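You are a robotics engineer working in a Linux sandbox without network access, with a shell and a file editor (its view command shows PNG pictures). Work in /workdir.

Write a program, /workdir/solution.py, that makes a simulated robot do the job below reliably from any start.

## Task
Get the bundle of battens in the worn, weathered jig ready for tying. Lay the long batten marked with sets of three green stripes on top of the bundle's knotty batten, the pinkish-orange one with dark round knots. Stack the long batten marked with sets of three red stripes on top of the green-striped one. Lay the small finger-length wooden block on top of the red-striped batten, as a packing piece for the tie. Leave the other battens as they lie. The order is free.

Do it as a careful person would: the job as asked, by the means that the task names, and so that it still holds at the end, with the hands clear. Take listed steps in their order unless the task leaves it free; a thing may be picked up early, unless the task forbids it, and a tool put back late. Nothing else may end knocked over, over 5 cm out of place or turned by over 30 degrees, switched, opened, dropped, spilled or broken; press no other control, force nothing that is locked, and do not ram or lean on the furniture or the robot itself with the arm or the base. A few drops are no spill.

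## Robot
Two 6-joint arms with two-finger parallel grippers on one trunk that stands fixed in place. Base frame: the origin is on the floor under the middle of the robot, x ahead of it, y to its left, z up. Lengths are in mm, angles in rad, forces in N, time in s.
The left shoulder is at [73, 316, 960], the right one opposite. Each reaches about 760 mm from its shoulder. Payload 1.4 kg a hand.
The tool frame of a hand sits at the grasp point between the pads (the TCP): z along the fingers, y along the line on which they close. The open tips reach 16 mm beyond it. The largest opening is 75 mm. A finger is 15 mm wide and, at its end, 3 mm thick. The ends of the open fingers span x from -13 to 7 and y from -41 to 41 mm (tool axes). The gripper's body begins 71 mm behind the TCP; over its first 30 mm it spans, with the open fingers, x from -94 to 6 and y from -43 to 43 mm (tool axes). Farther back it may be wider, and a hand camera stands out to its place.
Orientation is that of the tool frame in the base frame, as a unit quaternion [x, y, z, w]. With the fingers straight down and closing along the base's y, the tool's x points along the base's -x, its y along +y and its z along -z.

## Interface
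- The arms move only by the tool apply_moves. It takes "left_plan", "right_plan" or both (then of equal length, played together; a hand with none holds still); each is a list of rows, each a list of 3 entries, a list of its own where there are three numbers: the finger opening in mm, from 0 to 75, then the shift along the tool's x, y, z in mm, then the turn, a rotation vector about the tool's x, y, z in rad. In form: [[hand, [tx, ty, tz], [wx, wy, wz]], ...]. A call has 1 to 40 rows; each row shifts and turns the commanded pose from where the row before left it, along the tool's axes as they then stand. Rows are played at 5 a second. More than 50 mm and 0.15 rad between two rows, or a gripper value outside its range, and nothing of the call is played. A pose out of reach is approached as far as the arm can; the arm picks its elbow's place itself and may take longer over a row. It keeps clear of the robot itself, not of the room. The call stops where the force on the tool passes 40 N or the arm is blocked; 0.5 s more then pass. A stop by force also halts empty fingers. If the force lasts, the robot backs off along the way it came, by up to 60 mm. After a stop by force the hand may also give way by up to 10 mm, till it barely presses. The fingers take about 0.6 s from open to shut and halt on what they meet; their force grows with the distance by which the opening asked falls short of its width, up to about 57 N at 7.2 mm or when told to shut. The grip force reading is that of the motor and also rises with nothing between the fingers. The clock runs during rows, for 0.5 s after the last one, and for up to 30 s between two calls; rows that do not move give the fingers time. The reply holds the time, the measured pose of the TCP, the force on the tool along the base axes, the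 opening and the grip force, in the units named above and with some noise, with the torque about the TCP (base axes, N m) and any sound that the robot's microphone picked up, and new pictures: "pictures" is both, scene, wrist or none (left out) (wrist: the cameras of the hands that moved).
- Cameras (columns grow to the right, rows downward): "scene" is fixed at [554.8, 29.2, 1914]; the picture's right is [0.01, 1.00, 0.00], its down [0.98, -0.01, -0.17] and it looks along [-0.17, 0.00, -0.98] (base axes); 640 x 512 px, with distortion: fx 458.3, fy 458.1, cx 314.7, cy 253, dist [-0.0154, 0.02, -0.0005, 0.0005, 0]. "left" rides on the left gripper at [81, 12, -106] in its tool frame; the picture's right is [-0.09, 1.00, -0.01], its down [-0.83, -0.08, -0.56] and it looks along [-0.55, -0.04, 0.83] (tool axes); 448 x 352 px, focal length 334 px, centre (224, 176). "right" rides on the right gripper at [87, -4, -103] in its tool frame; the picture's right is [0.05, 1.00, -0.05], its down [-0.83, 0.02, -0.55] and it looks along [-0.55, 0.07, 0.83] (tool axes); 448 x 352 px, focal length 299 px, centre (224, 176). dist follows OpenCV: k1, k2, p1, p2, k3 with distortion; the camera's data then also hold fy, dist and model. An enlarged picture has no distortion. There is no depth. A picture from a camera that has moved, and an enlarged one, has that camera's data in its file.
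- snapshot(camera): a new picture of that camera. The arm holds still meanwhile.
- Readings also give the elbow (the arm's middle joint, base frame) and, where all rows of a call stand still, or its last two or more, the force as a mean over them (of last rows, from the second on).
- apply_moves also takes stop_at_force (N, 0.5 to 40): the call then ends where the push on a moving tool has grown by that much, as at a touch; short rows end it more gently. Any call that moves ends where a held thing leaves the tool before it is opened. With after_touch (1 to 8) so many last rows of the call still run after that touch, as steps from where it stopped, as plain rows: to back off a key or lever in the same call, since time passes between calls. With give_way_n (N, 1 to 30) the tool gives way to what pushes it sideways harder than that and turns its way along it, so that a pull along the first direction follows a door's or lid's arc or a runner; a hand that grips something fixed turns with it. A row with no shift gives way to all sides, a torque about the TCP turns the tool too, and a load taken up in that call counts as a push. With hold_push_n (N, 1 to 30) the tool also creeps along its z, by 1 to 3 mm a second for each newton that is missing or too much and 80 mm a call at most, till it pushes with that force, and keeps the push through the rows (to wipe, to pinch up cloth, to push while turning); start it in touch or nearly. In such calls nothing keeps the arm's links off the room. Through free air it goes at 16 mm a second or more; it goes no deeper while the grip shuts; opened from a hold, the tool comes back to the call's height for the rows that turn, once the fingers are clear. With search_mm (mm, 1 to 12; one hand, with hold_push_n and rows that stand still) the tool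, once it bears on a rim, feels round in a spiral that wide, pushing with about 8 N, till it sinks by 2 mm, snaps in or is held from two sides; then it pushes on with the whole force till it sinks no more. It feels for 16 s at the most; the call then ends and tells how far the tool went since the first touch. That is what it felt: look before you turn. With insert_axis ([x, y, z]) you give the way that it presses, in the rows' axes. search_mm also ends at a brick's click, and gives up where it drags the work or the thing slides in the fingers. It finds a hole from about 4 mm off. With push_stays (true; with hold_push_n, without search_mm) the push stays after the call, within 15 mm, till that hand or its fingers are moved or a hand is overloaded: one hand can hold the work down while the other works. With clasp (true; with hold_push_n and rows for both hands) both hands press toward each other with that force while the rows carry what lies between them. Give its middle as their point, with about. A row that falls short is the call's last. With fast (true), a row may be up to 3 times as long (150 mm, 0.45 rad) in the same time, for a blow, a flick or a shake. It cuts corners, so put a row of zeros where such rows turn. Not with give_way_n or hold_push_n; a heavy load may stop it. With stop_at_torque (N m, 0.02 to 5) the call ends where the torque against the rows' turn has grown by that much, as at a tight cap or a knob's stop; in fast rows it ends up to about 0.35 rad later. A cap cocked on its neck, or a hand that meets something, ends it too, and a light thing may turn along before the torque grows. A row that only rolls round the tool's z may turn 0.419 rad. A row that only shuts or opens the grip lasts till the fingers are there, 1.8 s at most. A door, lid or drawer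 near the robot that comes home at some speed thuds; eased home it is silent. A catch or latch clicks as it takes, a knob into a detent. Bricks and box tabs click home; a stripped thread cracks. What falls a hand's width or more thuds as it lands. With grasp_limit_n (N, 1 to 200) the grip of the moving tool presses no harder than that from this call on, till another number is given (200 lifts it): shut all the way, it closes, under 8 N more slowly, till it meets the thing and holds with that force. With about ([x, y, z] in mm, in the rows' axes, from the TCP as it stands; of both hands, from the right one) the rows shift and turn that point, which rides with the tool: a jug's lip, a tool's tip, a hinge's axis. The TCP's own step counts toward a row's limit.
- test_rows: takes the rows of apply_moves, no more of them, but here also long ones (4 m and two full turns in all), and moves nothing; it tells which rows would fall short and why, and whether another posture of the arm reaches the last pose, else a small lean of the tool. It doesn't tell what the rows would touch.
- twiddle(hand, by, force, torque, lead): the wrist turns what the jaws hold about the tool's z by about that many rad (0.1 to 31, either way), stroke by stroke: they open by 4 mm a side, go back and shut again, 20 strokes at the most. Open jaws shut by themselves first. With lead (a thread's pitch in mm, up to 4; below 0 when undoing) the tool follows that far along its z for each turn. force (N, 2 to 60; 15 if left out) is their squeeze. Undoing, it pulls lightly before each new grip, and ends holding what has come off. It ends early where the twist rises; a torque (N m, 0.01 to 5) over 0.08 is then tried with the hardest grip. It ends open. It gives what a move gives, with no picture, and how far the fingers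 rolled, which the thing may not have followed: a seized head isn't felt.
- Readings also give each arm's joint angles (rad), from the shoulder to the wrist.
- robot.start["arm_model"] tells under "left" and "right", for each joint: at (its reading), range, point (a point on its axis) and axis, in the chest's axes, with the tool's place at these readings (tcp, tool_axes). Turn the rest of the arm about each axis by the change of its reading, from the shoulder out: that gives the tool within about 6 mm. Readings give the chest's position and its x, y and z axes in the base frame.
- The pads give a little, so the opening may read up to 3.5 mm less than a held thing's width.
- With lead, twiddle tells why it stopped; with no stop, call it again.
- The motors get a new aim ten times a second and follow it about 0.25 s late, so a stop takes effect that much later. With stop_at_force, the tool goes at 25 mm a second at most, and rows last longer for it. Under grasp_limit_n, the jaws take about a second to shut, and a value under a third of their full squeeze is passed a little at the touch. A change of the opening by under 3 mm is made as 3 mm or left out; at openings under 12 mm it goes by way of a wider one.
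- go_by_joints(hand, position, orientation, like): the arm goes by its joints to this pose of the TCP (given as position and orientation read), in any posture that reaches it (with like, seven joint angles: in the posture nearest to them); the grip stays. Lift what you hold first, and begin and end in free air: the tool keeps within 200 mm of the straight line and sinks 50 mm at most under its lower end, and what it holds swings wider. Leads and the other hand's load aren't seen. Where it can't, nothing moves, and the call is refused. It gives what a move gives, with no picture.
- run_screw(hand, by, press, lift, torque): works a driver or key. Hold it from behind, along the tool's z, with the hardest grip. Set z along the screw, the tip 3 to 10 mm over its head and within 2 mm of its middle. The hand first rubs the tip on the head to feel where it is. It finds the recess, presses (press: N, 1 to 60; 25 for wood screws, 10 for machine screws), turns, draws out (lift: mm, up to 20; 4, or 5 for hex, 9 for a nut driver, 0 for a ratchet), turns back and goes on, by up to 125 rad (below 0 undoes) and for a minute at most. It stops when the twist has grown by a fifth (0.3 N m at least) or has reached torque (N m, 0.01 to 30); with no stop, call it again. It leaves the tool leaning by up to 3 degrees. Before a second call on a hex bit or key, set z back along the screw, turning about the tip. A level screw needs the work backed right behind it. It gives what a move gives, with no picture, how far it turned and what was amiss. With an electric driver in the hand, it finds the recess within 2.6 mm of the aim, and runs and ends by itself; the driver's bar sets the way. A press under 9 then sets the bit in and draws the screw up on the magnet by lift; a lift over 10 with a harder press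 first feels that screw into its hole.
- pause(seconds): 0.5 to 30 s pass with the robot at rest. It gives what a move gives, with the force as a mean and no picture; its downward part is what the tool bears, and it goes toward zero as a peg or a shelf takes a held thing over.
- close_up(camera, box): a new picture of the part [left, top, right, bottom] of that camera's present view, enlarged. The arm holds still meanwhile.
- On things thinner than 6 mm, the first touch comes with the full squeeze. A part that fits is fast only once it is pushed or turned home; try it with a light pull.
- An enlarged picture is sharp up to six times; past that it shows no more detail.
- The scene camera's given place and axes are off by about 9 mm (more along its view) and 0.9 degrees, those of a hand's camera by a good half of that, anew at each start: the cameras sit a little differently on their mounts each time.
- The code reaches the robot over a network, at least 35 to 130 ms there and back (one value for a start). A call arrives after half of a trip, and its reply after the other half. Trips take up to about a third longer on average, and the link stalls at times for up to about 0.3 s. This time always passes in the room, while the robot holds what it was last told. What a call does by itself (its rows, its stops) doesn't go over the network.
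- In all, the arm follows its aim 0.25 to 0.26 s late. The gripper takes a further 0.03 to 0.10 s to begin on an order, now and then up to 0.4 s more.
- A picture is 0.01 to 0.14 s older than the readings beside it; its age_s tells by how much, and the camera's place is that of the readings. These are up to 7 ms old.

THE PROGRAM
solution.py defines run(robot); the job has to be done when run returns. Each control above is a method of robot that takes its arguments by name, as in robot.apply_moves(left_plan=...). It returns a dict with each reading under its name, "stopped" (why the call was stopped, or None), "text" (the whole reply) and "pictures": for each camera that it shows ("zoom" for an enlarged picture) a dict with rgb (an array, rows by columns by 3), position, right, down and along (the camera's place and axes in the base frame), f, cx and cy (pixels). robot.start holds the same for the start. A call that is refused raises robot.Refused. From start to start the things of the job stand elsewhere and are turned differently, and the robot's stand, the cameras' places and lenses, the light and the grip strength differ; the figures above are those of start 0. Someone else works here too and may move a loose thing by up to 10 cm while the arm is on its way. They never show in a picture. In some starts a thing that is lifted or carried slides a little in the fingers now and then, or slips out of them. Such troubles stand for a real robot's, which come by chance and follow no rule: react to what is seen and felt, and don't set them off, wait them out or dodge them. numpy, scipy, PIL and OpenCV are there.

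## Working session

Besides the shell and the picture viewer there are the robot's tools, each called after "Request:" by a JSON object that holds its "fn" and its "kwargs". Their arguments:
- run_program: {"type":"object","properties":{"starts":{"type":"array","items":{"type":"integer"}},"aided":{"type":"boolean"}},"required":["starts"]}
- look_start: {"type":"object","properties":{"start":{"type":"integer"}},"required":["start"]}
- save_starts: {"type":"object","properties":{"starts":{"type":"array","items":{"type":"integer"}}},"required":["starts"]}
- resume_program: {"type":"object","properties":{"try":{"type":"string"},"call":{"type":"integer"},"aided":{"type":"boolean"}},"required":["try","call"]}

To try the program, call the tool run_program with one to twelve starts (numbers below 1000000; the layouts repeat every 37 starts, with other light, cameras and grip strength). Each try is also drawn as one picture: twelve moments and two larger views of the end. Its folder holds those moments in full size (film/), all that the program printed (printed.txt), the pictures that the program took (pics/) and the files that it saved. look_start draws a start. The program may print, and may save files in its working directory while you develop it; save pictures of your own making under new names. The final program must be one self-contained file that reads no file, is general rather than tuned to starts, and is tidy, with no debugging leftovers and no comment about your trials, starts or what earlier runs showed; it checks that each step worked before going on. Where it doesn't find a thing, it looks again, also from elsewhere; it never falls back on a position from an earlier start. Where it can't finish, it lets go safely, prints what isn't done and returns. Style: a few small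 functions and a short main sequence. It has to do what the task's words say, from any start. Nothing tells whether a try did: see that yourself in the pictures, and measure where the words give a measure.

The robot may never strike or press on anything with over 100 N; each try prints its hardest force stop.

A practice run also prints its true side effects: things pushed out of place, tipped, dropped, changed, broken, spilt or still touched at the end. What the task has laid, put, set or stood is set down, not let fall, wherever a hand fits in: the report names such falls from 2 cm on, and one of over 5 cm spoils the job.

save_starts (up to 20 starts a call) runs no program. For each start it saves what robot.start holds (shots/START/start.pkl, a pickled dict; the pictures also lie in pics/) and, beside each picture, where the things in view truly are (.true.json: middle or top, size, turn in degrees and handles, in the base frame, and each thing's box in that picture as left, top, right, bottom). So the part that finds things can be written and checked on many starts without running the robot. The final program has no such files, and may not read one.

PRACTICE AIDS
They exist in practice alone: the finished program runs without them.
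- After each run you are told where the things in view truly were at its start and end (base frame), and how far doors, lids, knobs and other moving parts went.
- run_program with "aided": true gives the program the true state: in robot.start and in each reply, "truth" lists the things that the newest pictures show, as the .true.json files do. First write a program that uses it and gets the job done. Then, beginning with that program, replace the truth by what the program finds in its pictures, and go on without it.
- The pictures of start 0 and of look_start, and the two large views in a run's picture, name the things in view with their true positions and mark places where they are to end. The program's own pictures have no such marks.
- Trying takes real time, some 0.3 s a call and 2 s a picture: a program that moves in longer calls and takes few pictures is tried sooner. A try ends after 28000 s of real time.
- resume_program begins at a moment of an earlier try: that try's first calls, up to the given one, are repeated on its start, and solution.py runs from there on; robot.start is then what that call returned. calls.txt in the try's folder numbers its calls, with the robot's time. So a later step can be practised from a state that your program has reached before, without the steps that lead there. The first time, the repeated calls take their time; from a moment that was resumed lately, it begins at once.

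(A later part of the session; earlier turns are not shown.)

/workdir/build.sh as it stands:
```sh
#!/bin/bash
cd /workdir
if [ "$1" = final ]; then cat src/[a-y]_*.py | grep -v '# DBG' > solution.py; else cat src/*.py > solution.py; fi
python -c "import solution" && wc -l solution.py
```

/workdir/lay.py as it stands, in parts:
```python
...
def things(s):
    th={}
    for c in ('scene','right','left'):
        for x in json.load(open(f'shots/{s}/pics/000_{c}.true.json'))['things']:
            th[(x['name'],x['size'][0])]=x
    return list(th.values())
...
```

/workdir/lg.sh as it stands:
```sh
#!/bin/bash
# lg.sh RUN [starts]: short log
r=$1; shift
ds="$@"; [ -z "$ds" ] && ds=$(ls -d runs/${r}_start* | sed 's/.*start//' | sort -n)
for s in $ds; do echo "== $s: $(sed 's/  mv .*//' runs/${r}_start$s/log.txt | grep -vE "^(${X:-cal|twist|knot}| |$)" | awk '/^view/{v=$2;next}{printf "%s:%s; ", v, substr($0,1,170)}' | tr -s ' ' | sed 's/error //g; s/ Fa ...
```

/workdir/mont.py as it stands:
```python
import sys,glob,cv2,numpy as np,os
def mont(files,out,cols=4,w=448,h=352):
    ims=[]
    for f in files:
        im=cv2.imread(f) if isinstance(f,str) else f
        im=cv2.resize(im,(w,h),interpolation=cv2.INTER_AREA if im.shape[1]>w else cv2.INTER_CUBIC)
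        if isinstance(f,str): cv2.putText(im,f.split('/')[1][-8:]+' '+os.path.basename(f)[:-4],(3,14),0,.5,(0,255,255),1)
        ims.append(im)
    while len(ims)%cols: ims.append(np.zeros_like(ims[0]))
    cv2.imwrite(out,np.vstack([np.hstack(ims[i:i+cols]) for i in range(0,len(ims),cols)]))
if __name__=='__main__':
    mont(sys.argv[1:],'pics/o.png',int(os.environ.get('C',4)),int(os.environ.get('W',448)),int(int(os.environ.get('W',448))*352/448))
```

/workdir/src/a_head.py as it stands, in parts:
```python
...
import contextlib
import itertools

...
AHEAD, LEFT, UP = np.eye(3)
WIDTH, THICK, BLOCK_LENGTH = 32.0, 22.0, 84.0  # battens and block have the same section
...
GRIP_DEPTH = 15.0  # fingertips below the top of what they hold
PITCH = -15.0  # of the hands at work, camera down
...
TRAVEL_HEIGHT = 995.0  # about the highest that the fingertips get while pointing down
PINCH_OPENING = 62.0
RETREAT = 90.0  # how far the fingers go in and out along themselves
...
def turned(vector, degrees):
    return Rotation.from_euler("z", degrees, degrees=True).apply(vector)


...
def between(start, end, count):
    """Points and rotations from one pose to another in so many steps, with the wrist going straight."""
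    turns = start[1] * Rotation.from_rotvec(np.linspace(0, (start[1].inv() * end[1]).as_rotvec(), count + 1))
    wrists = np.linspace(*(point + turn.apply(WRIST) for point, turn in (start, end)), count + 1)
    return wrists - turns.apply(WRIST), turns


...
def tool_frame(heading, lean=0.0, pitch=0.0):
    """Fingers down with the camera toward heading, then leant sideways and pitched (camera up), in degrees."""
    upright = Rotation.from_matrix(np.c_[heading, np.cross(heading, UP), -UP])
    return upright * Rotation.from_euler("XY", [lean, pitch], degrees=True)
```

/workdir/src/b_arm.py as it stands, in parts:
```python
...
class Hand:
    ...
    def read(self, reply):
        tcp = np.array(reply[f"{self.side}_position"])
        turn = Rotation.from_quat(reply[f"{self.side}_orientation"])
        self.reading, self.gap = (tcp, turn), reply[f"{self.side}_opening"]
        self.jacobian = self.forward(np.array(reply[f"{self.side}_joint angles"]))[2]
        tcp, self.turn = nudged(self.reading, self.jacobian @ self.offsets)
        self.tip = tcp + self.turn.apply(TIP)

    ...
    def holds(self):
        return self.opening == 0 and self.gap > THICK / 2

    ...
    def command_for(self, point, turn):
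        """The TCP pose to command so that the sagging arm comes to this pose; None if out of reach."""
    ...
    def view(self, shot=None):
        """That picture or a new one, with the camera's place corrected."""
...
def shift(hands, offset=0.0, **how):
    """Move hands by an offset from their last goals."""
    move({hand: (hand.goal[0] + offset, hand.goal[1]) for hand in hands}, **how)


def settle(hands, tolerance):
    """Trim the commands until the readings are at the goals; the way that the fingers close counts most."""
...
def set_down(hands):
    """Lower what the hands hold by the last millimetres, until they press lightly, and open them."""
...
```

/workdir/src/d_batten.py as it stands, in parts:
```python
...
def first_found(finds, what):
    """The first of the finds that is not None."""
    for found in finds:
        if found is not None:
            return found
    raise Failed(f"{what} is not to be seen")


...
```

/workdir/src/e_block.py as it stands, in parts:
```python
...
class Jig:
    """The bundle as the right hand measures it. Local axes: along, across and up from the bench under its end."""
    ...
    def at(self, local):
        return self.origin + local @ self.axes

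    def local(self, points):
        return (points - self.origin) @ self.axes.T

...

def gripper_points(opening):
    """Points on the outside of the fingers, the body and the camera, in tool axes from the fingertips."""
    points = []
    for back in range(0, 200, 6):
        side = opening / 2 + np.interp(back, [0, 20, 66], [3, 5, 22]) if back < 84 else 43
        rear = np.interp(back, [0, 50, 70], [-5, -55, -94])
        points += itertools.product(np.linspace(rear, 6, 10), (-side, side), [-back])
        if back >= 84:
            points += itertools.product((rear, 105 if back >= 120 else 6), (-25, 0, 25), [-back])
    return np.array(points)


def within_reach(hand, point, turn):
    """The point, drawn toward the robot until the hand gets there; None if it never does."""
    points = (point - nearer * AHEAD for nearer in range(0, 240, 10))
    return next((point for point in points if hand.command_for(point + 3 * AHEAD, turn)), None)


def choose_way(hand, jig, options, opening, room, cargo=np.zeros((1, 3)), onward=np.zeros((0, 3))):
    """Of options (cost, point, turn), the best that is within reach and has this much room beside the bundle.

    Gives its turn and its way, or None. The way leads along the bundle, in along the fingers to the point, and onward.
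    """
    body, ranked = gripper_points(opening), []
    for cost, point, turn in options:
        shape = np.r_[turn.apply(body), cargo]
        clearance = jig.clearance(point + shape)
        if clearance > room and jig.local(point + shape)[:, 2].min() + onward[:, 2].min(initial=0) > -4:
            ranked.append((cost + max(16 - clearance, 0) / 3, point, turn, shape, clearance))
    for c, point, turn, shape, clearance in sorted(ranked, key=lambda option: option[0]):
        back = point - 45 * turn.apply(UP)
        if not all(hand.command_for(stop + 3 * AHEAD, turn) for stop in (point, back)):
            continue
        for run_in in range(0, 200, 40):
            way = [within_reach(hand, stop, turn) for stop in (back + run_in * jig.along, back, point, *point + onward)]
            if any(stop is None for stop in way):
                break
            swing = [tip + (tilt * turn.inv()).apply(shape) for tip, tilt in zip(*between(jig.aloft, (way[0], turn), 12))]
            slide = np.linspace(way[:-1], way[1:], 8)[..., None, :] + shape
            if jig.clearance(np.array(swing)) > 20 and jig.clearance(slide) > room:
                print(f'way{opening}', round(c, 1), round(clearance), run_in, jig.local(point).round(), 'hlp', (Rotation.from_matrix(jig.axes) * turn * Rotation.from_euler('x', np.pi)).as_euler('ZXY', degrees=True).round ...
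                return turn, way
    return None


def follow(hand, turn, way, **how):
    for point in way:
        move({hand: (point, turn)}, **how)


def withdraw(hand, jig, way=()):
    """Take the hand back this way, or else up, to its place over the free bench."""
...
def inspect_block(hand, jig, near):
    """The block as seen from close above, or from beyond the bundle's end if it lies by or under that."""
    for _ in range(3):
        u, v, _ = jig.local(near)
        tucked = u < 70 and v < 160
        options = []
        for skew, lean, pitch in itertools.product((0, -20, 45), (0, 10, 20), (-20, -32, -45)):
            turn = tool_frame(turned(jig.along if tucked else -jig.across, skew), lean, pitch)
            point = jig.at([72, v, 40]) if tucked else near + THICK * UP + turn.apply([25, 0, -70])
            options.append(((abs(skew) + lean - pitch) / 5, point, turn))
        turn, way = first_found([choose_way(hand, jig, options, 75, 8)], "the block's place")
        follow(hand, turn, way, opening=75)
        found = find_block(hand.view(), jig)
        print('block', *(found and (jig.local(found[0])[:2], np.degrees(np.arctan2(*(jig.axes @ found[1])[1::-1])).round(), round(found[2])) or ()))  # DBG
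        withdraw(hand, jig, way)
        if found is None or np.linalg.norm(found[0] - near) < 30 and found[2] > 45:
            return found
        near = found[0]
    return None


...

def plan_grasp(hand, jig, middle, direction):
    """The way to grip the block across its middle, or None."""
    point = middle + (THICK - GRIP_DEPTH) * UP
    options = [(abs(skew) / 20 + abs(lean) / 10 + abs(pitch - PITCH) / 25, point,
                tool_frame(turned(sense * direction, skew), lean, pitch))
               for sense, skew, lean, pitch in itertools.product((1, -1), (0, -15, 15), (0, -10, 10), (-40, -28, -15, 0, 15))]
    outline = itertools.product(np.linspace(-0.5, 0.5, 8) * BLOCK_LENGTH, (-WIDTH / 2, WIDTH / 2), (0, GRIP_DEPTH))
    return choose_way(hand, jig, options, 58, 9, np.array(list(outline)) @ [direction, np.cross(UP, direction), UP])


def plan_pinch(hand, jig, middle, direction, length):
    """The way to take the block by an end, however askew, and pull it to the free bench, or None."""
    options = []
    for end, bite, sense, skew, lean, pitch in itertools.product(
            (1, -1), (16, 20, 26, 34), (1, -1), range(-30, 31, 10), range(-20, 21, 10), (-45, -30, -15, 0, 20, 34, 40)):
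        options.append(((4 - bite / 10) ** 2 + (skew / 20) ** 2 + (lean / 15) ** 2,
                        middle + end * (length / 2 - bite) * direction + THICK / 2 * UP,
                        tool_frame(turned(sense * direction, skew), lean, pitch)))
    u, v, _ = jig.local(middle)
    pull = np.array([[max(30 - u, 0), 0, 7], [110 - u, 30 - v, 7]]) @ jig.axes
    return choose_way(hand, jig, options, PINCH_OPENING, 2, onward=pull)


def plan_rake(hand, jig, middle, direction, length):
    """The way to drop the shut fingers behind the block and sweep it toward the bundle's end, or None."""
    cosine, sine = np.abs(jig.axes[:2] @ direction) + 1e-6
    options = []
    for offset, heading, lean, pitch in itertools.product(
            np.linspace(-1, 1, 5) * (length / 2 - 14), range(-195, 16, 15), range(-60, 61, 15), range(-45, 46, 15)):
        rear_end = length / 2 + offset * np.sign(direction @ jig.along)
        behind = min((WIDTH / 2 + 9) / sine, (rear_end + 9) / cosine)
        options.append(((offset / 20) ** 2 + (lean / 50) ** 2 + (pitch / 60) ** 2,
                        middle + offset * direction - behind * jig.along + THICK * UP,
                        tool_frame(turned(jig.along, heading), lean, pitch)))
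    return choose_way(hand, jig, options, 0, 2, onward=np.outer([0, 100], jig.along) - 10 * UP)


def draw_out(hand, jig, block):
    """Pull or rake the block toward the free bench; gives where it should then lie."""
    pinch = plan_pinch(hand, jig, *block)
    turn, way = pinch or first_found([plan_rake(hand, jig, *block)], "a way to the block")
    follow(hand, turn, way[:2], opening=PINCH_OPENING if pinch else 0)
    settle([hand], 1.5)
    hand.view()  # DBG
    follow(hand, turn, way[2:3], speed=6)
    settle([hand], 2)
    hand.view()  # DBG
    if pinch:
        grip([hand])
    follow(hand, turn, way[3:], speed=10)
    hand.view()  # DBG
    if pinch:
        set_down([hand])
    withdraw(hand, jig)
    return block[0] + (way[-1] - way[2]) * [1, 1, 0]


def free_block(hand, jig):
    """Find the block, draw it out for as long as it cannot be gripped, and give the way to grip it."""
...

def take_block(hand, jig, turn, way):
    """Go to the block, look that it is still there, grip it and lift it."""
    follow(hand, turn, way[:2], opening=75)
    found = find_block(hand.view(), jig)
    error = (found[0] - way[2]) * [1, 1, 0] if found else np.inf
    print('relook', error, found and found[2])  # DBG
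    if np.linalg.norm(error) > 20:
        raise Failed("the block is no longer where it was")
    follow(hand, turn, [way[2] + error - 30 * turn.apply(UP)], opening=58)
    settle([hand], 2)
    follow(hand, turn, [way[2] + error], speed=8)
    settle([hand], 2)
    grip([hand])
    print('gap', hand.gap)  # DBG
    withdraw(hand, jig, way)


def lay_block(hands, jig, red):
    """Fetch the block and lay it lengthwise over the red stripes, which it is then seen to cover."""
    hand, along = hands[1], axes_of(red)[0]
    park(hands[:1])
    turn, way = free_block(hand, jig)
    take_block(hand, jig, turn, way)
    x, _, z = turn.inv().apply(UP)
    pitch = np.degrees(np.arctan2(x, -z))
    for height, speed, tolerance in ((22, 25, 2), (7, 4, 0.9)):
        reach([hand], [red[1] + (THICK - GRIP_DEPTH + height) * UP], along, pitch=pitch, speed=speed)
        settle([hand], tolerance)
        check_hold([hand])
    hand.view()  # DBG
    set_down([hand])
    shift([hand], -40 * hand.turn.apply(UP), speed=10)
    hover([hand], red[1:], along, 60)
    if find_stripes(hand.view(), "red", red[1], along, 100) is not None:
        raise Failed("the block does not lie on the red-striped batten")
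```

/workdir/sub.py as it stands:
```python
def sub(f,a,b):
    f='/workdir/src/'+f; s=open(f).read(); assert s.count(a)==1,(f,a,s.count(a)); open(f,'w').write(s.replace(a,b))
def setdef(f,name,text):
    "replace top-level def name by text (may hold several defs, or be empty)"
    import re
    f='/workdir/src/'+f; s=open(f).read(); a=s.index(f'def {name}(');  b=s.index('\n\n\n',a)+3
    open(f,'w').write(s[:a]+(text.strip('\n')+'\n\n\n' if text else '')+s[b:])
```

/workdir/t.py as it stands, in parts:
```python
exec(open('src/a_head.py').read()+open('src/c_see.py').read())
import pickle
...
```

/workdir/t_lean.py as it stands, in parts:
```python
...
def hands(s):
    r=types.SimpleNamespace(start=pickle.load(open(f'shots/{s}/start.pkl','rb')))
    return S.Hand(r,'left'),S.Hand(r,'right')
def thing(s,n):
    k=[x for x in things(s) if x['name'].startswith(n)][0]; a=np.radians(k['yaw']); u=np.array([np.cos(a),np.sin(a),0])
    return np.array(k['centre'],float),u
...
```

```bash
cd /workdir && python lay.py; ls runs/019_start5 runs/019_start5/film | head -40; cat t2.py t_lean.py; X='cal|twist|knot|gaps|way75|error' N=1300 ./lg.sh 019; nproc
```

```text
0 block [ 30. 162. -57.] red [ -7. 128.   1.]
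1 block [213. 138. -61.] red [ -5. 128.   1.]
2 block [40. 99. 10.] red [ -7. 129.   1.]
3 block [259.  92.  -8.] red [-22. 137.  -1.]
4 block [211.  94.  65.] red [ -5. 128.   0.]
5 block [-25.  78. -65.] red [ -6. 128.   1.]
6 block [-21.  33.  -5.] red [ -6. 128.   1.]
7 block [273.  44.  48.] red [ -5. 128.   0.]
8 block [ 61.  45. -82.] red [ -6. 129.   1.]
9 block [133. -20. -13.] red [ -4. 128.   0.]
10 block [303.  11. -46.] red [ -6. 129.   1.]
11 block [144. -24.  62.] red [ 27. 217.  -1.]
12 block [ 80.  61. -89.] red [ -5. 128.   1.]
13 block [177.  -1.  -2.] red [-113.  156.   -1.]
14 block [-39.  50. -37.] red [-47. 149.   3.]
15 block [299.  15.  59.] red [ 37. 173.   0.]
16 block [ 37.  94. -19.] red [-23. 179.  -1.]
17 block [ 92. 101.   4.] red [ -6. 129.   1.]
18 block [-81. -35. -39.] red [-44. 158.   1.]
19 block [110.  28.  81.] red [ -6. 128.   1.]
20 block [180.  20. -23.] red [ -5. 128.   1.]
21 block [ 94.  59. -37.] red [-45. 177.   4.]
22 block [-45. -34.   8.] red [ 73. 143.   1.]
23 block [223. 233. -77.] red [ -6. 129.   0.]
24 block [383.  21.  37.] red [ -6. 128.   1.]
25 block [257.   8. -55.] red [ -6. 129.   0.]
26 block [ 55. 228. -86.] red [ -6. 128.   1.]
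27 block [265.  86.  77.] red [-29. 118.   0.]
28 block [ 52. 172.  85.] red [ 62. 201.  -1.]
29 block [ 17. 105. -36.] red [ -6. 129.   1.]
30 block [114.   6. -64.] red [ -4. 129.   0.]
31 block [-57.  77.  36.] red [-88. 173.   3.]
32 block [145.  72.  25.] red [ -7. 128.   1.]
33 block [154.  38.  30.] red [ -7. 169.   2.]
34 block [ 39. -13. -78.] red [ 21. 161.   2.]
35 block [-75.  -6. -41.] red [-40. 199.  -4.]
36 block [ 35. -20. -43.] red [ -6. 129.   1.]
runs/019_start5:
calls.txt
film
film.png
log.txt
pics
printed.txt
solution.py
views.pkl

runs/019_start5/film:
00_0s.png
01_18s.png
02_43s.png
03_65s.png
04_89s.png
05_106s.png
06_135s.png
07_161s.png
08_205s.png
09_242s.png
10_305s.png
11_355s.png
import pickle,sys,cv2
from mont import mont
ims=[]
for a in sys.argv[1:]:
    r,ks=a.split(':'); V=pickle.load(open(f'runs/{r.replace("_","_start")}/views.pkl','rb'))
    for k in ks.split(','):
        im=V[int(k)]['rgb'][...,::-1].copy(); cv2.putText(im,f'{r}:{k}',(3,14),0,.5,(0,255,255),1); ims.append(im)
mont(ims,'pics/o.png',min(4,len(ims)))
import pickle,types,numpy as np,solution as S
from lay import things
def hands(s):
    r=types.SimpleNamespace(start=pickle.load(open(f'shots/{s}/start.pkl','rb')))
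    return S.Hand(r,'left'),S.Hand(r,'right')
def thing(s,n):
    k=[x for x in things(s) if x['name'].startswith(n)][0]; a=np.radians(k['yaw']); u=np.array([np.cos(a),np.sin(a),0])
    return np.array(k['centre'],float),u
def lean(H,pts,u):
    out=[]
    for h,p in zip(H,pts):
        out.append(next((l for l in range(0,60,2) if h.command_for(p+8*np.cross(S.UP,u)+8*S.UP,S.tool_frame(u,l,-15))),99))
    return out
if __name__=='__main__':
  for s in range(37):
    H=hands(s); k,u=thing(s,'knot'); r,ur=thing(s,'red'); v=np.cross(S.UP,u)
    L=lambda p,u:lean(H,[p,p+525*u],u)
    print(s,'red',L(r,ur),'stage',L(k+128*v-22*S.UP,u),'stack',L(k+70*S.UP,u),end=' | ' if s%2==0 else '\n')
== 5: 52:block [-23.3 69.9] 115.0 81; 52:lay_block: a way to the block is not to be seen; 54:block [-23.8 69.6] 115.0 80; 55:block [-22.9 70.4] 115.0 81; 55:lay_block: a way to the block is not to be seen; 57:block [-23.7 70.3] 114.0 81; 57:lay_block: a way to the block is not to be seen; 59:block [-23.9 69.9] 114.0 81; 59:lay_block: a way to the block is not to be seen; 61:block [-23.9 69.5] 115.0 80; 62:block [-23.1 70.5] 115.0 82; 62:lay_block: a way to the block is not to be seen; 64:block [-23.9 70.3] 115.0 81; 64:lay_block: a way to the block is not to be seen; 64:Traceback (most recent call last):; 64:<run_path>.Failed: a way to the block is not to be seen; 
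== 14: 55:block [-35.3 49.1] 141.0 74; 56:block [-42.1 51.1] 141.0 79; 56:way62.0 8.5 12 40 [-24. 36. 11.] hlp [161. -10. 40.] low 31.0; 58:lay_block: the fingers do not hold it; 60:block [-73.7 58.8] 127.0 79; 61:block [-70.2 57.7] 127.0 76; 61:lay_block: a way to the block is not to be seen; 63:block [-73.5 59.5] 126.0 79; 64:block [-69.7 57.2] 127.0 74; 64:lay_block: a way to the block is not to be seen; 66:block [-73.9 59.5] 126.0 79; 67:block [-69.6 58.3] 127.0 77; 67:lay_block: a way to the block is not to be seen; 69:block [-73.8 59.2] 126.0 79; 70:block [-69.3 57.9] 127.0 75; 70:lay_block: a way to the block is not to be seen; 72:block [-73.8 59.5] 126.0 79; 73:block [-68.9 56.8] 128.0 73; 73:lay_block: a way to the block is not to be seen; 73:Traceback (most recent call last):; 73:<run_path>.Failed: a way to the block is not to be seen; 
== 18: 45:stops so far: 1, the hardest at 40 N stopped in row 2 (left hand): the force on the tool passed its limit at 40 N (the readings are from after the stop); the commanded po; 45:lay_batten: a move was stopped: stopped in row 2 (left hand): the force on the tool passed its limit at 40 N (the readings are from after the stop); the commanded pose is; 45:stops so far: 1, the hardest at 40 N; 45:stops so far: 1, the hardest at 40 N; 45:stops so far: 1, the hardest at 40 N; 45:stops so far: 1, the hardest at 40 N; 45:stops so far: 1, the hardest at 40 N; 45:stops so far: 1, the hardest at 40 N; 45:stops so far: 1, the hardest at 40 N; 45:stops so far: 1, the hardest at 40 N; 47:stops so far: 1, the hardest at 40 N; 47:stops so far: 1, the hardest at 40 N; 49:stops so far: 1, the hardest at 40 N; 51:stops so far: 1, the hardest at 40 N; 51:stops so far: 1, the hardest at 40 N; 51:stops so far: 1, the hardest at 40 N; 51:stops so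 far: 1, the hardest at 40 N; 51:stops so far: 1, the hardest at 40 N; 51:stops so far: 1, the hardest at 40 N; 51:stops so far: 1, the hardest at 40 N; 51:stops so far: 1, the hardest at 40 N; 51:stops so far: 1, the hardest at 40 N; 51:stops so far: 1, the hardest at 40 N; 51:stops so far: 1, the hardest at 40 N; 51:stops so far: 1, the hardest at 40 N; 
== 31: 52:resync right [-2.1 7.6 -3.5]; 54:block [-55.2 76.5] 36.0 73; 54:way62.0 8.3 3 80 [-47. 83. 11.] hlp [-154. -20. 34.] low 32.0; 58:block [76.2 8.4] 19.0 81; 59:block [75.8 8.9] 19.0 81; 59:way58 0.8 25 0 [76. 9. 7.] hlp [-146. 0. -15.] low 49.0; 60:relook [ 0.9 -1.4 -0. ] 80.005615234375; 60:gap 31.3; 
== 35: 53:block [-66.3 -19.8] 135.0 54; 53:way0 0.7 16 80 [-97. -24. 22.] hlp [165. -30. 30.] low 52.0; 57:block [18.9 -6.5] 136.0 78; 57:way62.0 0.6 21 0 [15. -3. 11.] hlp [146. 0. 34.] low 46.0; 61:block [107.8 24.4] 146.0 79; 61:way58 0.0 20 0 [108. 24. 7.] hlp [-34. -0. -15.] low 49.0; 62:relook [ 1.5 -2.4 -0. ] 79.62934875488281; 62:gap 31.1; 
2
```

Request:
{"fn": "look_start", "kwargs": {"start": 14}}

```text
time_s: 0.0
left_position: [157.8, 537.8, 1009.9]
left_orientation: [-0.002, 1.0, 0.005, -0.003]
left_ft_force: [0.8, -0.3, -0.4]
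left_moment: [-0.01, -0.01, -0.03]
left_opening: 75.0
left_grip_force: 0.0
left_joint angles: [-1.028, 0.017, 0.0, 1.689, 1.428, 1.581, -1.023]
left_elbow: [73.1, 321.0, 1223.9]
right_position: [396.9, -301.4, 883.6]
right_orientation: [-0.003, 1.0, -0.003, 0.0]
right_ft_force: [1.1, 0.3, -0.9]
right_moment: [-0.02, 0.01, 0.01]
right_opening: 75.0
right_grip_force: 0.1
right_joint angles: [0.0, 0.468, 0.0, 1.63, 1.042, 1.576, -0.005]
right_elbow: [199.1, -300.0, 1196.1]
chest position: [-0.1, 0.0, 960.0]
chest axes: [[1.0, 0.0, 0.0], [0.0, 1.0, 0.0], [0.0, 0.0, 1.0]]
pictures: runs/020_start14/pics/000_scene.png, runs/020_start14/pics/000_right.png, runs/020_start14/pics/000_left.png
```

```bash
cd /workdir && python t2.py 019_14:55,56,57,58 019_5:52,55 019_31:55,56 && grep -n "mv" runs/019_start14/log.txt | sed -n '/draw_out/p' | cut -c1-200 | head -20
```

```text
208:  mv follow<draw_out<free_block | r [ 446. -252.  808.] e[ 4.6 -1.5  4.1] r[-0.9 -0.9  0.2] t[0. 0. 0.] ln10 g61.8
209:  mv follow<draw_out<free_block | r [ 447. -212.  808.] e[-0.1 -0.4 -1.3] r[0.3 0.5 0.1] t[0. 0. 0.] ln10 g61.8
211:  mv follow<draw_out<free_block | r [ 462. -187.  774.] e[-1.3 -1.3  3.8] r[-0.1  0.2 -0.1] t[0. 0. 0.] ln10 g61.8
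212:  mv shift<settle<draw_out | r [ 462. -187.  774.] e[-0.4 -1.5  3.4] r[-0.   0.5 -0.4] t[ 1.  1. -3.] ln10 g61.8
214:  mv shift<grip<draw_out | r [ 462. -187.  774.] e[ 3.8 -0.7  2.8] r[ 0.6 -0.7 -0.3] t[ 1.  1. -3.] ln10 g0.0
```

View /workdir/pics/o.png

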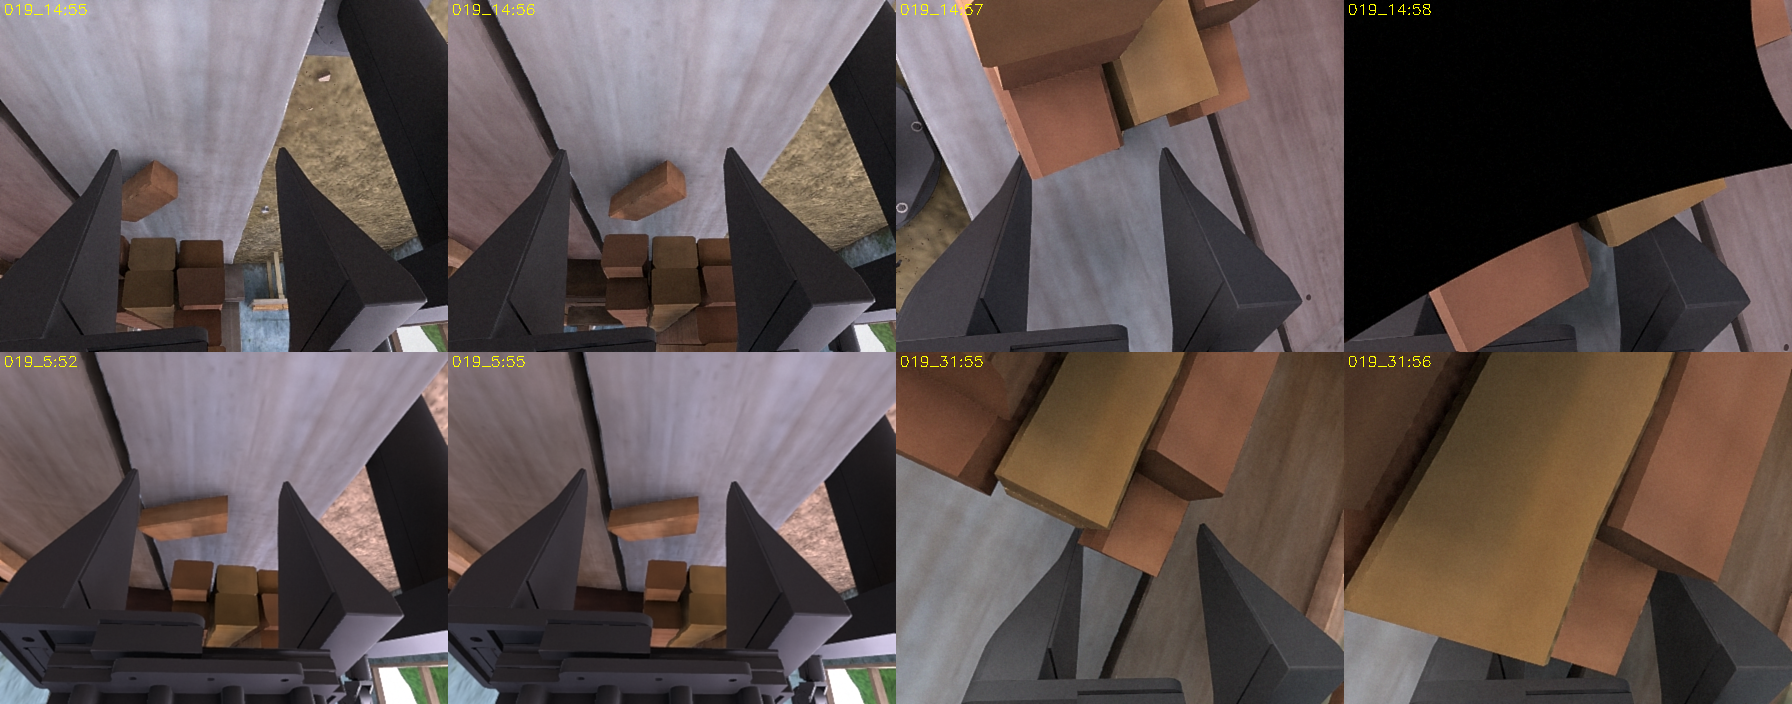

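```bash
cd /workdir && cat > tf.py <<'E'
import numpy as np,solution as S
from t_lean import thing,hands
from lay import things
for s in (5,14,31,35,18,6,22,34):
    k,ku=thing(s,'knot'); h=hands(s)[1]; top=k+11*S.UP
    jig=S.Jig(np.array([top-13*ku,top+512*ku]))
    print(s,jig.origin.round(),np.degrees(np.arctan2(ku[1],ku[0])).round(),[''.join('X' if h.command_for(jig.at([u,v,13]),S.tool_frame(ku,lean,0)) else '.' for u in (-130,-50,50) for v in (-70,-20,45)) for lean in (50,60,65,70)])
print([ (x['name'],x['centre'],x.get('size'),x.get('yaw')) for x in things(14) if 'batten' not in x['name']])
print(h.model['range'])
E
python tf.py; cat runs/019_start14/printed.txt | head -30
```

```text
5 [ 417. -278.  779.] -91.0 ['XXX.XX..X', 'XXX..X..X', 'XXX..X..X', 'XXX......']
14 [ 436. -211.  763.] -90.0 ['XXXXXX.XX', 'XXXXXX..X', 'XXXXXX..X', 'XXX.XX...']
31 [ 461. -220.  776.] -85.0 ['XXXXXX.XX', 'XXXXXX.XX', 'XXXXXX..X', 'XXX..X..X']
35 [ 415. -290.  767.] -97.0 ['XXX.XX..X', 'XXX.XX..X', 'XXX.XX...', 'XXX..X...']
18 [ 460. -253.  770.] -91.0 ['XXXXXX.XX', 'XXXXXX.XX', 'XXXXXX..X', 'XXX..X...']
6 [ 382. -314.  767.] -97.0 ['XXX..X..X', 'XXX..X...', 'XXX..X...', 'XXX......']
22 [ 459. -287.  777.] -92.0 ['XXXXXX.XX', 'XXX.XX..X', 'XXX.XX..X', 'XXX..X...']
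34 [ 457. -253.  777.] -89.0 ['XXXXXX.XX', 'XXX.XX..X', 'XXX.XX..X', 'XXX..X...']
[]
[[-2.6  3. ]
 [-1.5  2.1]
 [ 0.   0. ]
 [ 0.   3.1]
 [-1.5  1.5]
 [ 0.   3.1]
 [-2.1  2.1]]
EXC  persist
    raise Failed(mishap) from None
<run_path>.Failed: a way to the block is not to be seen
```

View /workdir/runs/020_start14/pics/000_scene.png

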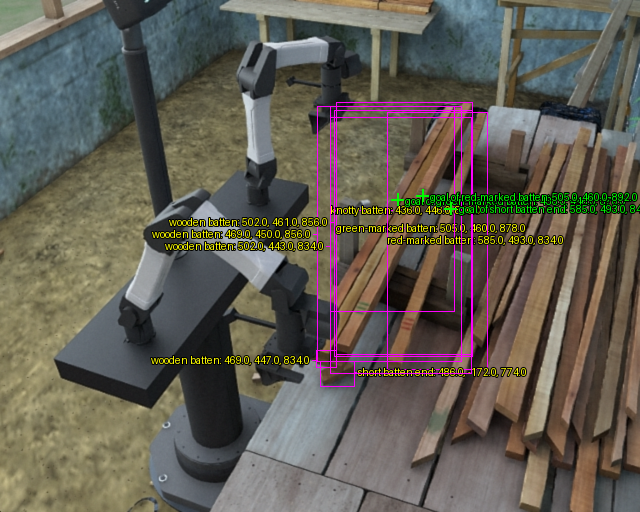

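```bash
cd /workdir && cp -r src src_019 && cat > ed.py <<'E'
from sub import *
setdef('e_block.py','gripper_points','''
def gripper_points(opening):
    """Points on the outside of the fingers, the body and the camera, in tool axes from the fingertips."""
    points = [(x, y, -back) for x, back in ((40, 135), (70, 130), (87, 119), (104, 108)) for y in (-23, 0, 23)]
    for back in np.arange(0, 200, 5.8):
        side = opening / 2 + np.interp(back, [0, 20, 66], [3, 5, 22]) if back < 86 else 43
        rear = np.interp(back, [0, 50, 70], [-5, -55, -94])
        points += itertools.product(np.linspace(rear, 6, 10), (-side, side), [-back])
        if back > 86:
            points += itertools.product((rear, 105 if back > 110 else 6), (-23, 0, 23), [-back])
    return np.array(points)
''')
setdef('e_block.py','plan_pinch','''
def plan_pinch(hand, jig, middle, direction, length):
    """The way to take the block by an end, however askew, and pull it to the free bench, or None."""
    options = []
    for sense, skew, lean, pitch in itertools.product(
            (1, -1), range(-32, 33, 8), range(-20, 21, 10), (-45, -30, -15, 0, 20, 32, 38, 42)):
        turn = tool_frame(turned(sense * direction, skew), lean, pitch)
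        options += [(((36 - bite) / 8) ** 2 + (skew / 20) ** 2 + (lean / 12) ** 2,
                     middle + end * (length / 2 - bite) * direction + (8 + abs(lean) / 6) * UP, turn)
                    for end in (1, -1) for bite in (18, 21, 24, 28, 34)]
    u, v, _ = jig.local(middle)
    pull = np.array([[max(30 - u, 0), 0, 7], [110 - u, 30 - v, 7]]) @ jig.axes
    return choose_way(hand, jig, options, PINCH_OPENING, 0, onward=pull)
''')
setdef('e_block.py','plan_rake','''
def plan_rake(hand, jig, middle, direction, length, slant):
    """The way to drop the shut fingers behind the block and sweep it toward the bundle's end, or None."""
    stroke = turned(jig.along, slant)
    cosine, sine = np.abs([stroke @ direction, np.cross(stroke, direction)[2]]) + 1e-6
    options = []
    for heading, lean, pitch in itertools.product(range(-195, 16, 15), range(-60, 61, 12), range(-45, 46, 15)):
        turn = tool_frame(turned(jig.along, heading), lean, pitch)
        for offset in np.linspace(-1, 1, 9) * (length / 2 - 5):
            behind = min((WIDTH / 2 + 9) / sine, (length / 2 + 9 + offset * np.sign(stroke @ direction)) / cosine)
            options.append(((offset / 15) ** 2 + (lean / 50) ** 2 + (pitch / 60) ** 2,
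                            middle + offset * direction - behind * stroke + THICK * UP, turn))
    return choose_way(hand, jig, options, 0, 0, onward=np.outer([0, 50, 100], stroke) - 10 * UP)
''')
sub('e_block.py','''    turn, way = pinch or first_found([plan_rake(hand, jig, *block)], "a way to the block")''','''    rakes = (plan_rake(hand, jig, *block, slant) for slant in (0, 20, 45))
    turn, way = pinch or first_found(rakes, "a way to the block")''')
sub('e_block.py','''way = [within_reach(hand, stop, turn) for stop in (back + run_in * jig.along, back, point, *point + onward)]''','''stops = back + run_in * jig.along, back, point, *point + onward
            way = [within_reach(hand, stop, turn) for stop in stops]''')
sub('e_block.py',"range(0, 200, 40):\n            stops","range(0, 200, 25):\n            stops")
sub('e_block.py',"print(f'way{opening}', round(c, 1),","print(f'way{opening}', (jig.axes @ (way[-1] - point)).round()[:2], round(c, 1),")
E
python ed.py && ./build.sh && cat > tb7.py <<'E'
import pickle,numpy as np,solution as S,time,sys
from t_lean import thing,hands
from multiprocessing import Pool
import io,contextlib
class Stop(Exception): pass
def stop(*a,**k): raise Stop
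S.follow=stop
def one(a):
    s,d=a
    b,bu=thing(s,'short'); k,ku=thing(s,'knot'); h=hands(s)[1]
    top=k+11*S.UP
    jig=S.Jig(np.array([top-13*ku,top+512*ku])); l=jig.local(b)+[*d,0]; t=time.time(); o=io.StringIO(); m=jig.at(l*[1,1,0])
    with contextlib.redirect_stdout(o):
        try: S.draw_out(h,jig,(m,bu,80))
        except Stop: pass
        except S.Failed: print('FAIL')
    return f"{s} {d} {o.getvalue().strip()} {time.time()-t:.0f}s"
if __name__=='__main__':
    A=[(int(s),d) for s in sys.argv[1:] for d in ((0,0),(-6,0),(0,-8),(0,8),(-6,-8))]
    print('\n'.join(' '.join(x.split()) for x in Pool(2).map(one,A,1) if x))
E
OMP_NUM_THREADS=1 timeout 560 python tb7.py 5 14 31
```

```text
865 solution.py
5 (0, 0) way0 [100. -20.] 6.0 5 150 [-60. 94. 22.] hlp [-90. -48. -0.] low 50.0 11s
5 (-6, 0) way0 [100. -0.] 8.3 1 75 [-70. 102. 22.] hlp [-60. -24. -15.] low 59.0 14s
5 (0, -8) way0 [100. -10.] 7.7 5 175 [-64. 94. 22.] hlp [-90. -48. -0.] low 50.0 10s
5 (0, 8) way62.0 [135. -56.] 8.5 7 175 [-32. 101. 11.] hlp [-81. -20. -0.] low 42.0 4s
5 (-6, -8) way0 [100. -0.] 10.9 1 75 [-74. 102. 22.] hlp [-60. -24. -15.] low 59.0 12s
14 (0, 0) way62.0 [149. -20.] 7.2 5 50 [-29. 43. 8.] hlp [175. 0. 42.] low 31.0 1s
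14 (-6, 0) way62.0 [155. -20.] 8.6 1 50 [-32. 40. 10.] hlp [159. -10. 38.] low 33.0 1s
14 (0, -8) way62.0 [149. -12.] 5.6 7 50 [-29. 35. 8.] hlp [167. -0. 42.] low 31.0 1s
14 (0, 8) way62.0 [149. -28.] 7.2 5 50 [-29. 51. 8.] hlp [175. 0. 42.] low 31.0 1s
14 (-6, -8) way62.0 [155. -12.] 6.9 4 50 [-32. 32. 8.] hlp [159. -0. 42.] low 31.0 1s
31 (0, 0) way62.0 [166. -57.] 7.1 4 50 [-47. 84. 10.] hlp [-168. -10. 38.] low 33.0 2s
31 (-6, 0) way62.0 [171. -67.] 9.1 2 75 [-50. 86. 10.] hlp [-168. -10. 38.] low 33.0 2s
31 (0, -8) way62.0 [166. -49.] 7.1 4 50 [-47. 76. 10.] hlp [-168. -10. 38.] low 33.0 2s
31 (0, 8) way62.0 [166. -65.] 7.0 4 75 [-47. 92. 10.] hlp [-168. -10. 38.] low 33.0 2s
31 (-6, -8) way62.0 [171. -59.] 9.3 1 75 [-50. 78. 10.] hlp [-168. -10. 38.] low 33.0 2s
```

```bash
cd /workdir && cat > ed.py <<'E'
from sub import *
setdef('e_block.py','plan_pinch','''
def plan_pinch(hand, jig, middle, direction, length):
    """The way to take the block by an end, however askew, and pull it to the free bench, or None."""
    options = []
    for sense, skew, lean, pitch in itertools.product(
            (1, -1), range(-32, 33, 8), range(-20, 21, 10), (-45, -30, -15, 0, 20, 32, 38, 42)):
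        turn = tool_frame(turned(sense * direction, skew), lean, pitch)
        for outward, bite in itertools.product((direction, -direction), (18, 21, 24, 28, 34)):
            point = middle + length / 2 * outward - bite * turned(outward, skew / 3) + (8 + abs(lean) / 5) * UP
            options.append((((36 - bite) / 8) ** 2 + (skew / 20) ** 2 + (lean / 12) ** 2, point, turn))
    u, v, _ = jig.local(middle)
    pull = np.array([[max(30 - u, 0), 0, 7], [110 - u, 30 - v, 7]]) @ jig.axes
    return choose_way(hand, jig, options, PINCH_OPENING, 0, onward=pull)
''')
sub('a_head.py','PINCH_OPENING = 62.0','PINCH_OPENING = 70.0')
E
python ed.py && ./build.sh && OMP_NUM_THREADS=1 timeout 560 python tb7.py 14 31 35 18 | cut -c1-100
```

```text
865 solution.py
14 (0, 0) way70.0 [149. -20.] 6.8 7 50 [-28. 38. 8.] hlp [167. -0. 42.] low 31.0 2s
14 (-6, 0) way70.0 [155. -20.] 8.2 6 50 [-35. 37. 8.] hlp [175. 0. 42.] low 31.0 2s
14 (0, -8) way70.0 [149. -12.] 4.9 3 50 [-36. 36. 8.] hlp [159. -0. 42.] low 31.0 1s
14 (0, 8) way70.0 [149. -28.] 8.2 2 50 [-32. 46. 8.] hlp [175. 0. 42.] low 31.0 2s
14 (-6, -8) way70.0 [155. -12.] 5.7 1 50 [-42. 36. 8.] hlp [159. -0. 42.] low 31.0 1s
31 (0, 0) way70.0 [166. -57.] 7.5 3 75 [-49. 87. 10.] hlp [-168. -10. 38.] low 33.0 2s
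31 (-6, 0) way70.0 [171. -67.] 9.0 2 75 [-52. 89. 10.] hlp [-168. -10. 38.] low 33.0 2s
31 (0, -8) way70.0 [166. -49.] 7.8 2 75 [-49. 79. 10.] hlp [-168. -10. 38.] low 33.0 2s
31 (0, 8) way70.0 [166. -65.] 7.3 4 75 [-49. 95. 10.] hlp [-168. -10. 38.] low 33.0 3s
31 (-6, -8) way70.0 [171. -59.] 10.3 2 75 [-49. 83. 10.] hlp [-168. -10. 38.] low 33.0 2s
35 (0, 0) way70.0 [185. 36.] 11.5 1 75 [-59. -22. 10.] hlp [155. 10. 38.] low 33.0 2s
35 (-6, 0) way0 [100. 0.] 1.4 18 75 [-119. -6. 22.] hlp [-0. 60. -0.] low 42.0 4s
35 (0, -8) way70.0 [185. 44.] 11.3 1 75 [-59. -30. 10.] hlp [155. 10. 38.] low 33.0 2s
35 (0, 8) way70.0 [185. 28.] 11.5 1 75 [-59. -14. 10.] hlp [155. 10. 38.] low 33.0 1s
35 (-6, -8) way0 [100. 0.] 1.1 15 175 [-112. -20. 22.] hlp [ 0. 36. 0.] low 57.0 4s
18 (0, 0) way70.0 [191. 65.] 9.4 2 75 [-68. -48. 10.] hlp [157. -10. 38.] low 33.0 3s
18 (-6, 0) way70.0 [197. 65.] 9.8 2 100 [-80. -46. 12.] hlp [165. -20. 32.] low 32.0 3s
18 (0, -8) way70.0 [191. 73.] 6.8 10 75 [-68. -56. 10.] hlp [157. -10. 38.] low 33.0 2s
18 (0, 8) way0 [100. -0.] 0.5 22 125 [-121. -27. 22.] hlp [-180. -36. 0.] low 57.0 4s
18 (-6, -8) way70.0 [197. 73.] 7.3 10 100 [-80. -54. 12.] hlp [165. -20. 32.] low 32.0 3s
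```

```bash
cd /workdir && cat > ed.py <<'E'
from sub import *
sub('a_head.py','PINCH_OPENING = 70.0\n','')
sub('a_head.py','import itertools','import functools\nimport itertools')
sub('e_block.py','def gripper_points','@functools.lru_cache\ndef gripper_points')
setdef('e_block.py','choose_way','''
def choose_way(hand, jig, options, room, cargo=np.zeros((1, 3))):
    """Of options (cost, opening, turn, path), the best that is within reach and has this much room beside the bundle.

    Gives its opening, turn and way, or None. The way leads along the bundle, in along the fingers, and on by the path.
    """
    ranked = []
    for cost, opening, turn, path in options:
        shape = np.r_[turn.apply(gripper_points(opening)), cargo]
        clearance = jig.clearance(path[0] + shape)
        if clearance > room and jig.local(path)[:, 2].min() + shape[:, 2].min() > -4:
            ranked.append((cost + max(16 - clearance, 0) / 3, opening, turn, path, shape))
    for _, opening, turn, path, shape in sorted(ranked, key=lambda option: option[0]):
        back = path[0] - 45 * turn.apply(UP)
        if not all(hand.command_for(stop + 3 * AHEAD, turn) for stop in (path[0], back)):
            continue
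        for run_in in range(0, 200, 25):
            way = [within_reach(hand, stop, turn) for stop in (back + run_in * jig.along, back, *path)]
            if any(stop is None for stop in way):
                break
            tips, tilts = between(jig.aloft, (way[0], turn), 12)
            swing = np.array([tip + tilt.apply(shape) for tip, tilt in zip(tips, tilts * turn.inv())])
            slide = np.linspace(way[:-1], way[1:], 8)[..., None, :] + shape
            if jig.clearance(swing) > 20 and jig.clearance(slide) > room:
                print(f'way{opening}', (jig.axes @ (way[-1] - path[0])).round()[:2], round(_, 1), round(jig.clearance(path[0] + shape)), run_in, jig.local(path[0]).round(), 'hlp', (Rotation.from_matrix(jig.axes) * turn * Rotation.from_euler('x', np.pi)).as_euler('ZXY', degrees=True).round() * [1, 1, -1], 'low', jig.local(swing)[..., 2].min().round())  # DBG
                return opening, turn, way
    return None
''')
sub('e_block.py','options.append(((abs(skew) + lean - pitch) / 5, point, turn))','options.append(((abs(skew) + lean - pitch) / 5, 75, turn, [point]))')
sub('e_block.py','''turn, way = first_found([choose_way(hand, jig, options, 75, 8)], "the block's place")
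        follow(hand, turn, way, opening=75)''','''opening, turn, way = first_found([choose_way(hand, jig, options, 8)], "a place to look from")
        follow(hand, turn, way, opening=opening)''')
sub('c_see.py','{what} is not to be seen','{what} was not found')
sub('e_block.py','the block is not to be seen','the block was not found')
setdef('e_block.py','plan_grasp','''
def plan_grasp(hand, jig, middle, direction):
    """The way to grip the block across its middle, or None."""
    options = []
    for sense, skew, lean, pitch in itertools.product((1, -1), (0, -15, 15), (0, -10, 10), (-40, -28, -15, 0, 15)):
        turn = tool_frame(turned(sense * direction, skew), lean, pitch)
        cost = abs(skew) / 20 + abs(lean) / 10 + abs(pitch - PITCH) / 25
        options.append((cost, 58, turn, [middle + (THICK - GRIP_DEPTH) * UP]))
    outline = itertools.product(np.linspace(-0.5, 0.5, 8) * BLOCK_LENGTH, (-WIDTH / 2, WIDTH / 2), (0, GRIP_DEPTH))
    return choose_way(hand, jig, options, 9, np.array(list(outline)) @ [direction, np.cross(UP, direction), UP])
''')
setdef('e_block.py','plan_pinch','''
def pinches(jig, middle, direction, length):
    """Options that take the block by an end, however askew, and pull it to the free bench."""
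    u, v, _ = jig.local(middle)
    pull = np.array([[0, 0, 0], [max(30 - u, 0), 0, 7], [110 - u, 30 - v, 7]]) @ jig.axes
    for sense, skew, lean, pitch in itertools.product(
            (1, -1), range(-32, 33, 8), range(-20, 21, 10), (-45, -30, -15, 0, 20, 32, 38, 42)):
        turn = tool_frame(turned(sense * direction, skew), lean, pitch)
        for outward, bite in itertools.product((direction, -direction), (18, 21, 24, 28, 34)):
            point = middle + length / 2 * outward - bite * turned(outward, skew / 3) + (8 + abs(lean) / 5) * UP
            yield ((36 - bite) / 8) ** 2 + (skew / 20) ** 2 + (lean / 12) ** 2, 70, turn, point + pull
''')
setdef('e_block.py','plan_rake','''
def rakes(jig, middle, direction, length):
    """Options that drop the shut fingers behind the block and sweep it toward the bundle's end."""
    cosine, sine = np.abs(jig.axes[:2] @ direction) + 1e-6
    stroke = np.array([[0, 0, THICK], [0, 0, 12], [50, 0, 12], [100, 0, 12]]) @ jig.axes
    for heading, lean, pitch in itertools.product(range(-195, 16, 15), range(-60, 61, 12), range(-45, 46, 15)):
        turn = tool_frame(turned(jig.along, heading), lean, pitch)
        for offset in np.linspace(-1, 1, 9) * (length / 2 - 5):
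            rear_end = length / 2 + offset * np.sign(direction @ jig.along)
            point = middle + offset * direction - min((WIDTH / 2 + 9) / sine, (rear_end + 9) / cosine) * jig.along
            yield 2 + (offset / 15) ** 2 + (lean / 45) ** 2 + (pitch / 60) ** 2, 0, turn, point + stroke
''')
setdef('e_block.py','draw_out','''
def draw_out(hand, jig, block):
    """Pull or rake the block toward the free bench; gives where it should then lie."""
    options = itertools.chain(pinches(jig, *block), rakes(jig, *block))
    opening, turn, way = first_found([choose_way(hand, jig, options, 0)], "a way to the block")
    follow(hand, turn, way[:2], opening=opening)
    settle([hand], 1.5)
    hand.view()  # DBG
    follow(hand, turn, way[2:3], speed=6)
    settle([hand], 2)
    hand.view()  # DBG
    shift([hand], opening=0)
    print('pinched', hand.gap)  # DBG
    follow(hand, turn, way[3:], speed=10)
    hand.view()  # DBG
    if hand.holds():
        set_down([hand])
    withdraw(hand, jig)
    return block[0] + (way[-1] - way[2]) * [1, 1, 0]
''')
sub('e_block.py','def take_block(hand, jig, turn, way)','def take_block(hand, jig, opening, turn, way)')
sub('e_block.py','opening=58)','opening=opening)')
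sub('e_block.py','''    turn, way = free_block(hand, jig)
    take_block(hand, jig, turn, way)''','''    opening, turn, way = free_block(hand, jig)
    take_block(hand, jig, opening, turn, way)''')
E
python ed.py && ./build.sh && sed -i 's/((0,0),(-6,0),(0,-8),(0,8),(-6,-8))/((0,0),(-6,-8))/' tb7.py && OMP_NUM_THREADS=1 timeout 560 python tb7.py 5 14 31 35 18 6 22 34 | cut -c1-100
```

```text
Traceback (most recent call last):
  File "/workdir/ed.py", line 37, in <module>
    sub('c_see.py','{what} is not to be seen','{what} was not found')
    ~~~^^^^^^^^^^^^^^^^^^^^^^^^^^^^^^^^^^^^^^^^^^^^^^^^^^^^^^^^^^^^^^
  File "/workdir/sub.py", line 2, in sub
    f='/workdir/src/'+f; s=open(f).read(); assert s.count(a)==1,(f,a,s.count(a)); open(f,'w').write(s.replace(a,b))
                                                  ^^^^^^^^^^^^^
AssertionError: ('/workdir/src/c_see.py', '{what} is not to be seen', 0)
```

```bash
cd /workdir && grep -n "is not to be seen" src/*.py; python - <<'E'
s=open('/workdir/ed.py').read()
s='from sub import *\n'+s[s.index("sub('c_see.py'"):].replace("sub('c_see.py'","sub('d_batten.py'")
open('/workdir/ed.py','w').write(s)
E
python ed.py && ./build.sh && sed -i 's/((0,0),(-6,0),(0,-8),(0,8),(-6,-8))/((0,0),(-6,-8))/' tb7.py && OMP_NUM_THREADS=1 timeout 560 python tb7.py 5 14 31 35 18 6 22 34 | cut -c1-100
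```

```text
src/d_batten.py:26:    raise Failed(f"{what} is not to be seen")
src/e_block.py:145:    raise Failed("the block is not to be seen")
862 solution.py
5 (0, 0) way0 [100. -20.] 8.2 5 150 [-60. 94. 22.] hlp [-90. -48. -0.] low 50.0 12s
5 (-6, -8) way0 [100. -0.] 12.9 1 75 [-74. 102. 22.] hlp [-60. -24. -15.] low 59.0 13s
14 (0, 0) way70 [149. -20.] 6.8 7 50 [-28. 38. 8.] hlp [167. -0. 42.] low 31.0 3s
14 (-6, -8) way70 [155. -12.] 5.7 1 50 [-42. 36. 8.] hlp [159. -0. 42.] low 31.0 2s
31 (0, 0) way70 [166. -57.] 7.5 3 75 [-49. 87. 10.] hlp [-168. -10. 38.] low 33.0 8s
31 (-6, -8) way70 [171. -59.] 10.3 2 75 [-49. 83. 10.] hlp [-168. -10. 38.] low 33.0 8s
35 (0, 0) way0 [100. 0.] 3.8 18 75 [-113. -6. 22.] hlp [15. 60. 15.] low 36.0 3s
35 (-6, -8) way0 [100. 0.] 3.2 15 175 [-112. -20. 22.] hlp [ 0. 36. 0.] low 57.0 3s
18 (0, 0) way0 [100. -0.] 2.5 19 125 [-121. -35. 22.] hlp [-15. 24. -30.] low 54.0 2s
18 (-6, -8) way0 [100. -0.] 2.3 22 100 [-127. -43. 22.] hlp [-180. -24. -0.] low 62.0 2s
6 (0, 0) way70 [132. -13.] 1.8 15 25 [-15. 29. 10.] hlp [-169. 10. 38.] low 33.0 2s
6 (-6, -8) way70 [137. 5.] 2.8 8 25 [-21. 23. 8.] hlp [-177. -0. 42.] low 31.0 2s
22 (0, 0) way0 [100. -0.] 2.3 17 75 [-95. -34. 22.] hlp [165. -24. 15.] low 59.0 2s
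22 (-6, -8) way0 [100. -0.] 2.3 21 100 [-101. -42. 22.] hlp [-180. -24. -0.] low 62.0 2s
34 (0, 0) way70 [71. 43.] 1.1 15 0 [ 37. -20. 8.] hlp [-62. 0. -45.] low 36.0 2s
34 (-6, -8) way70 [77. 51.] 0.7 23 0 [ 31. -28. 8.] hlp [-62. 0. -45.] low 36.0 2s
```

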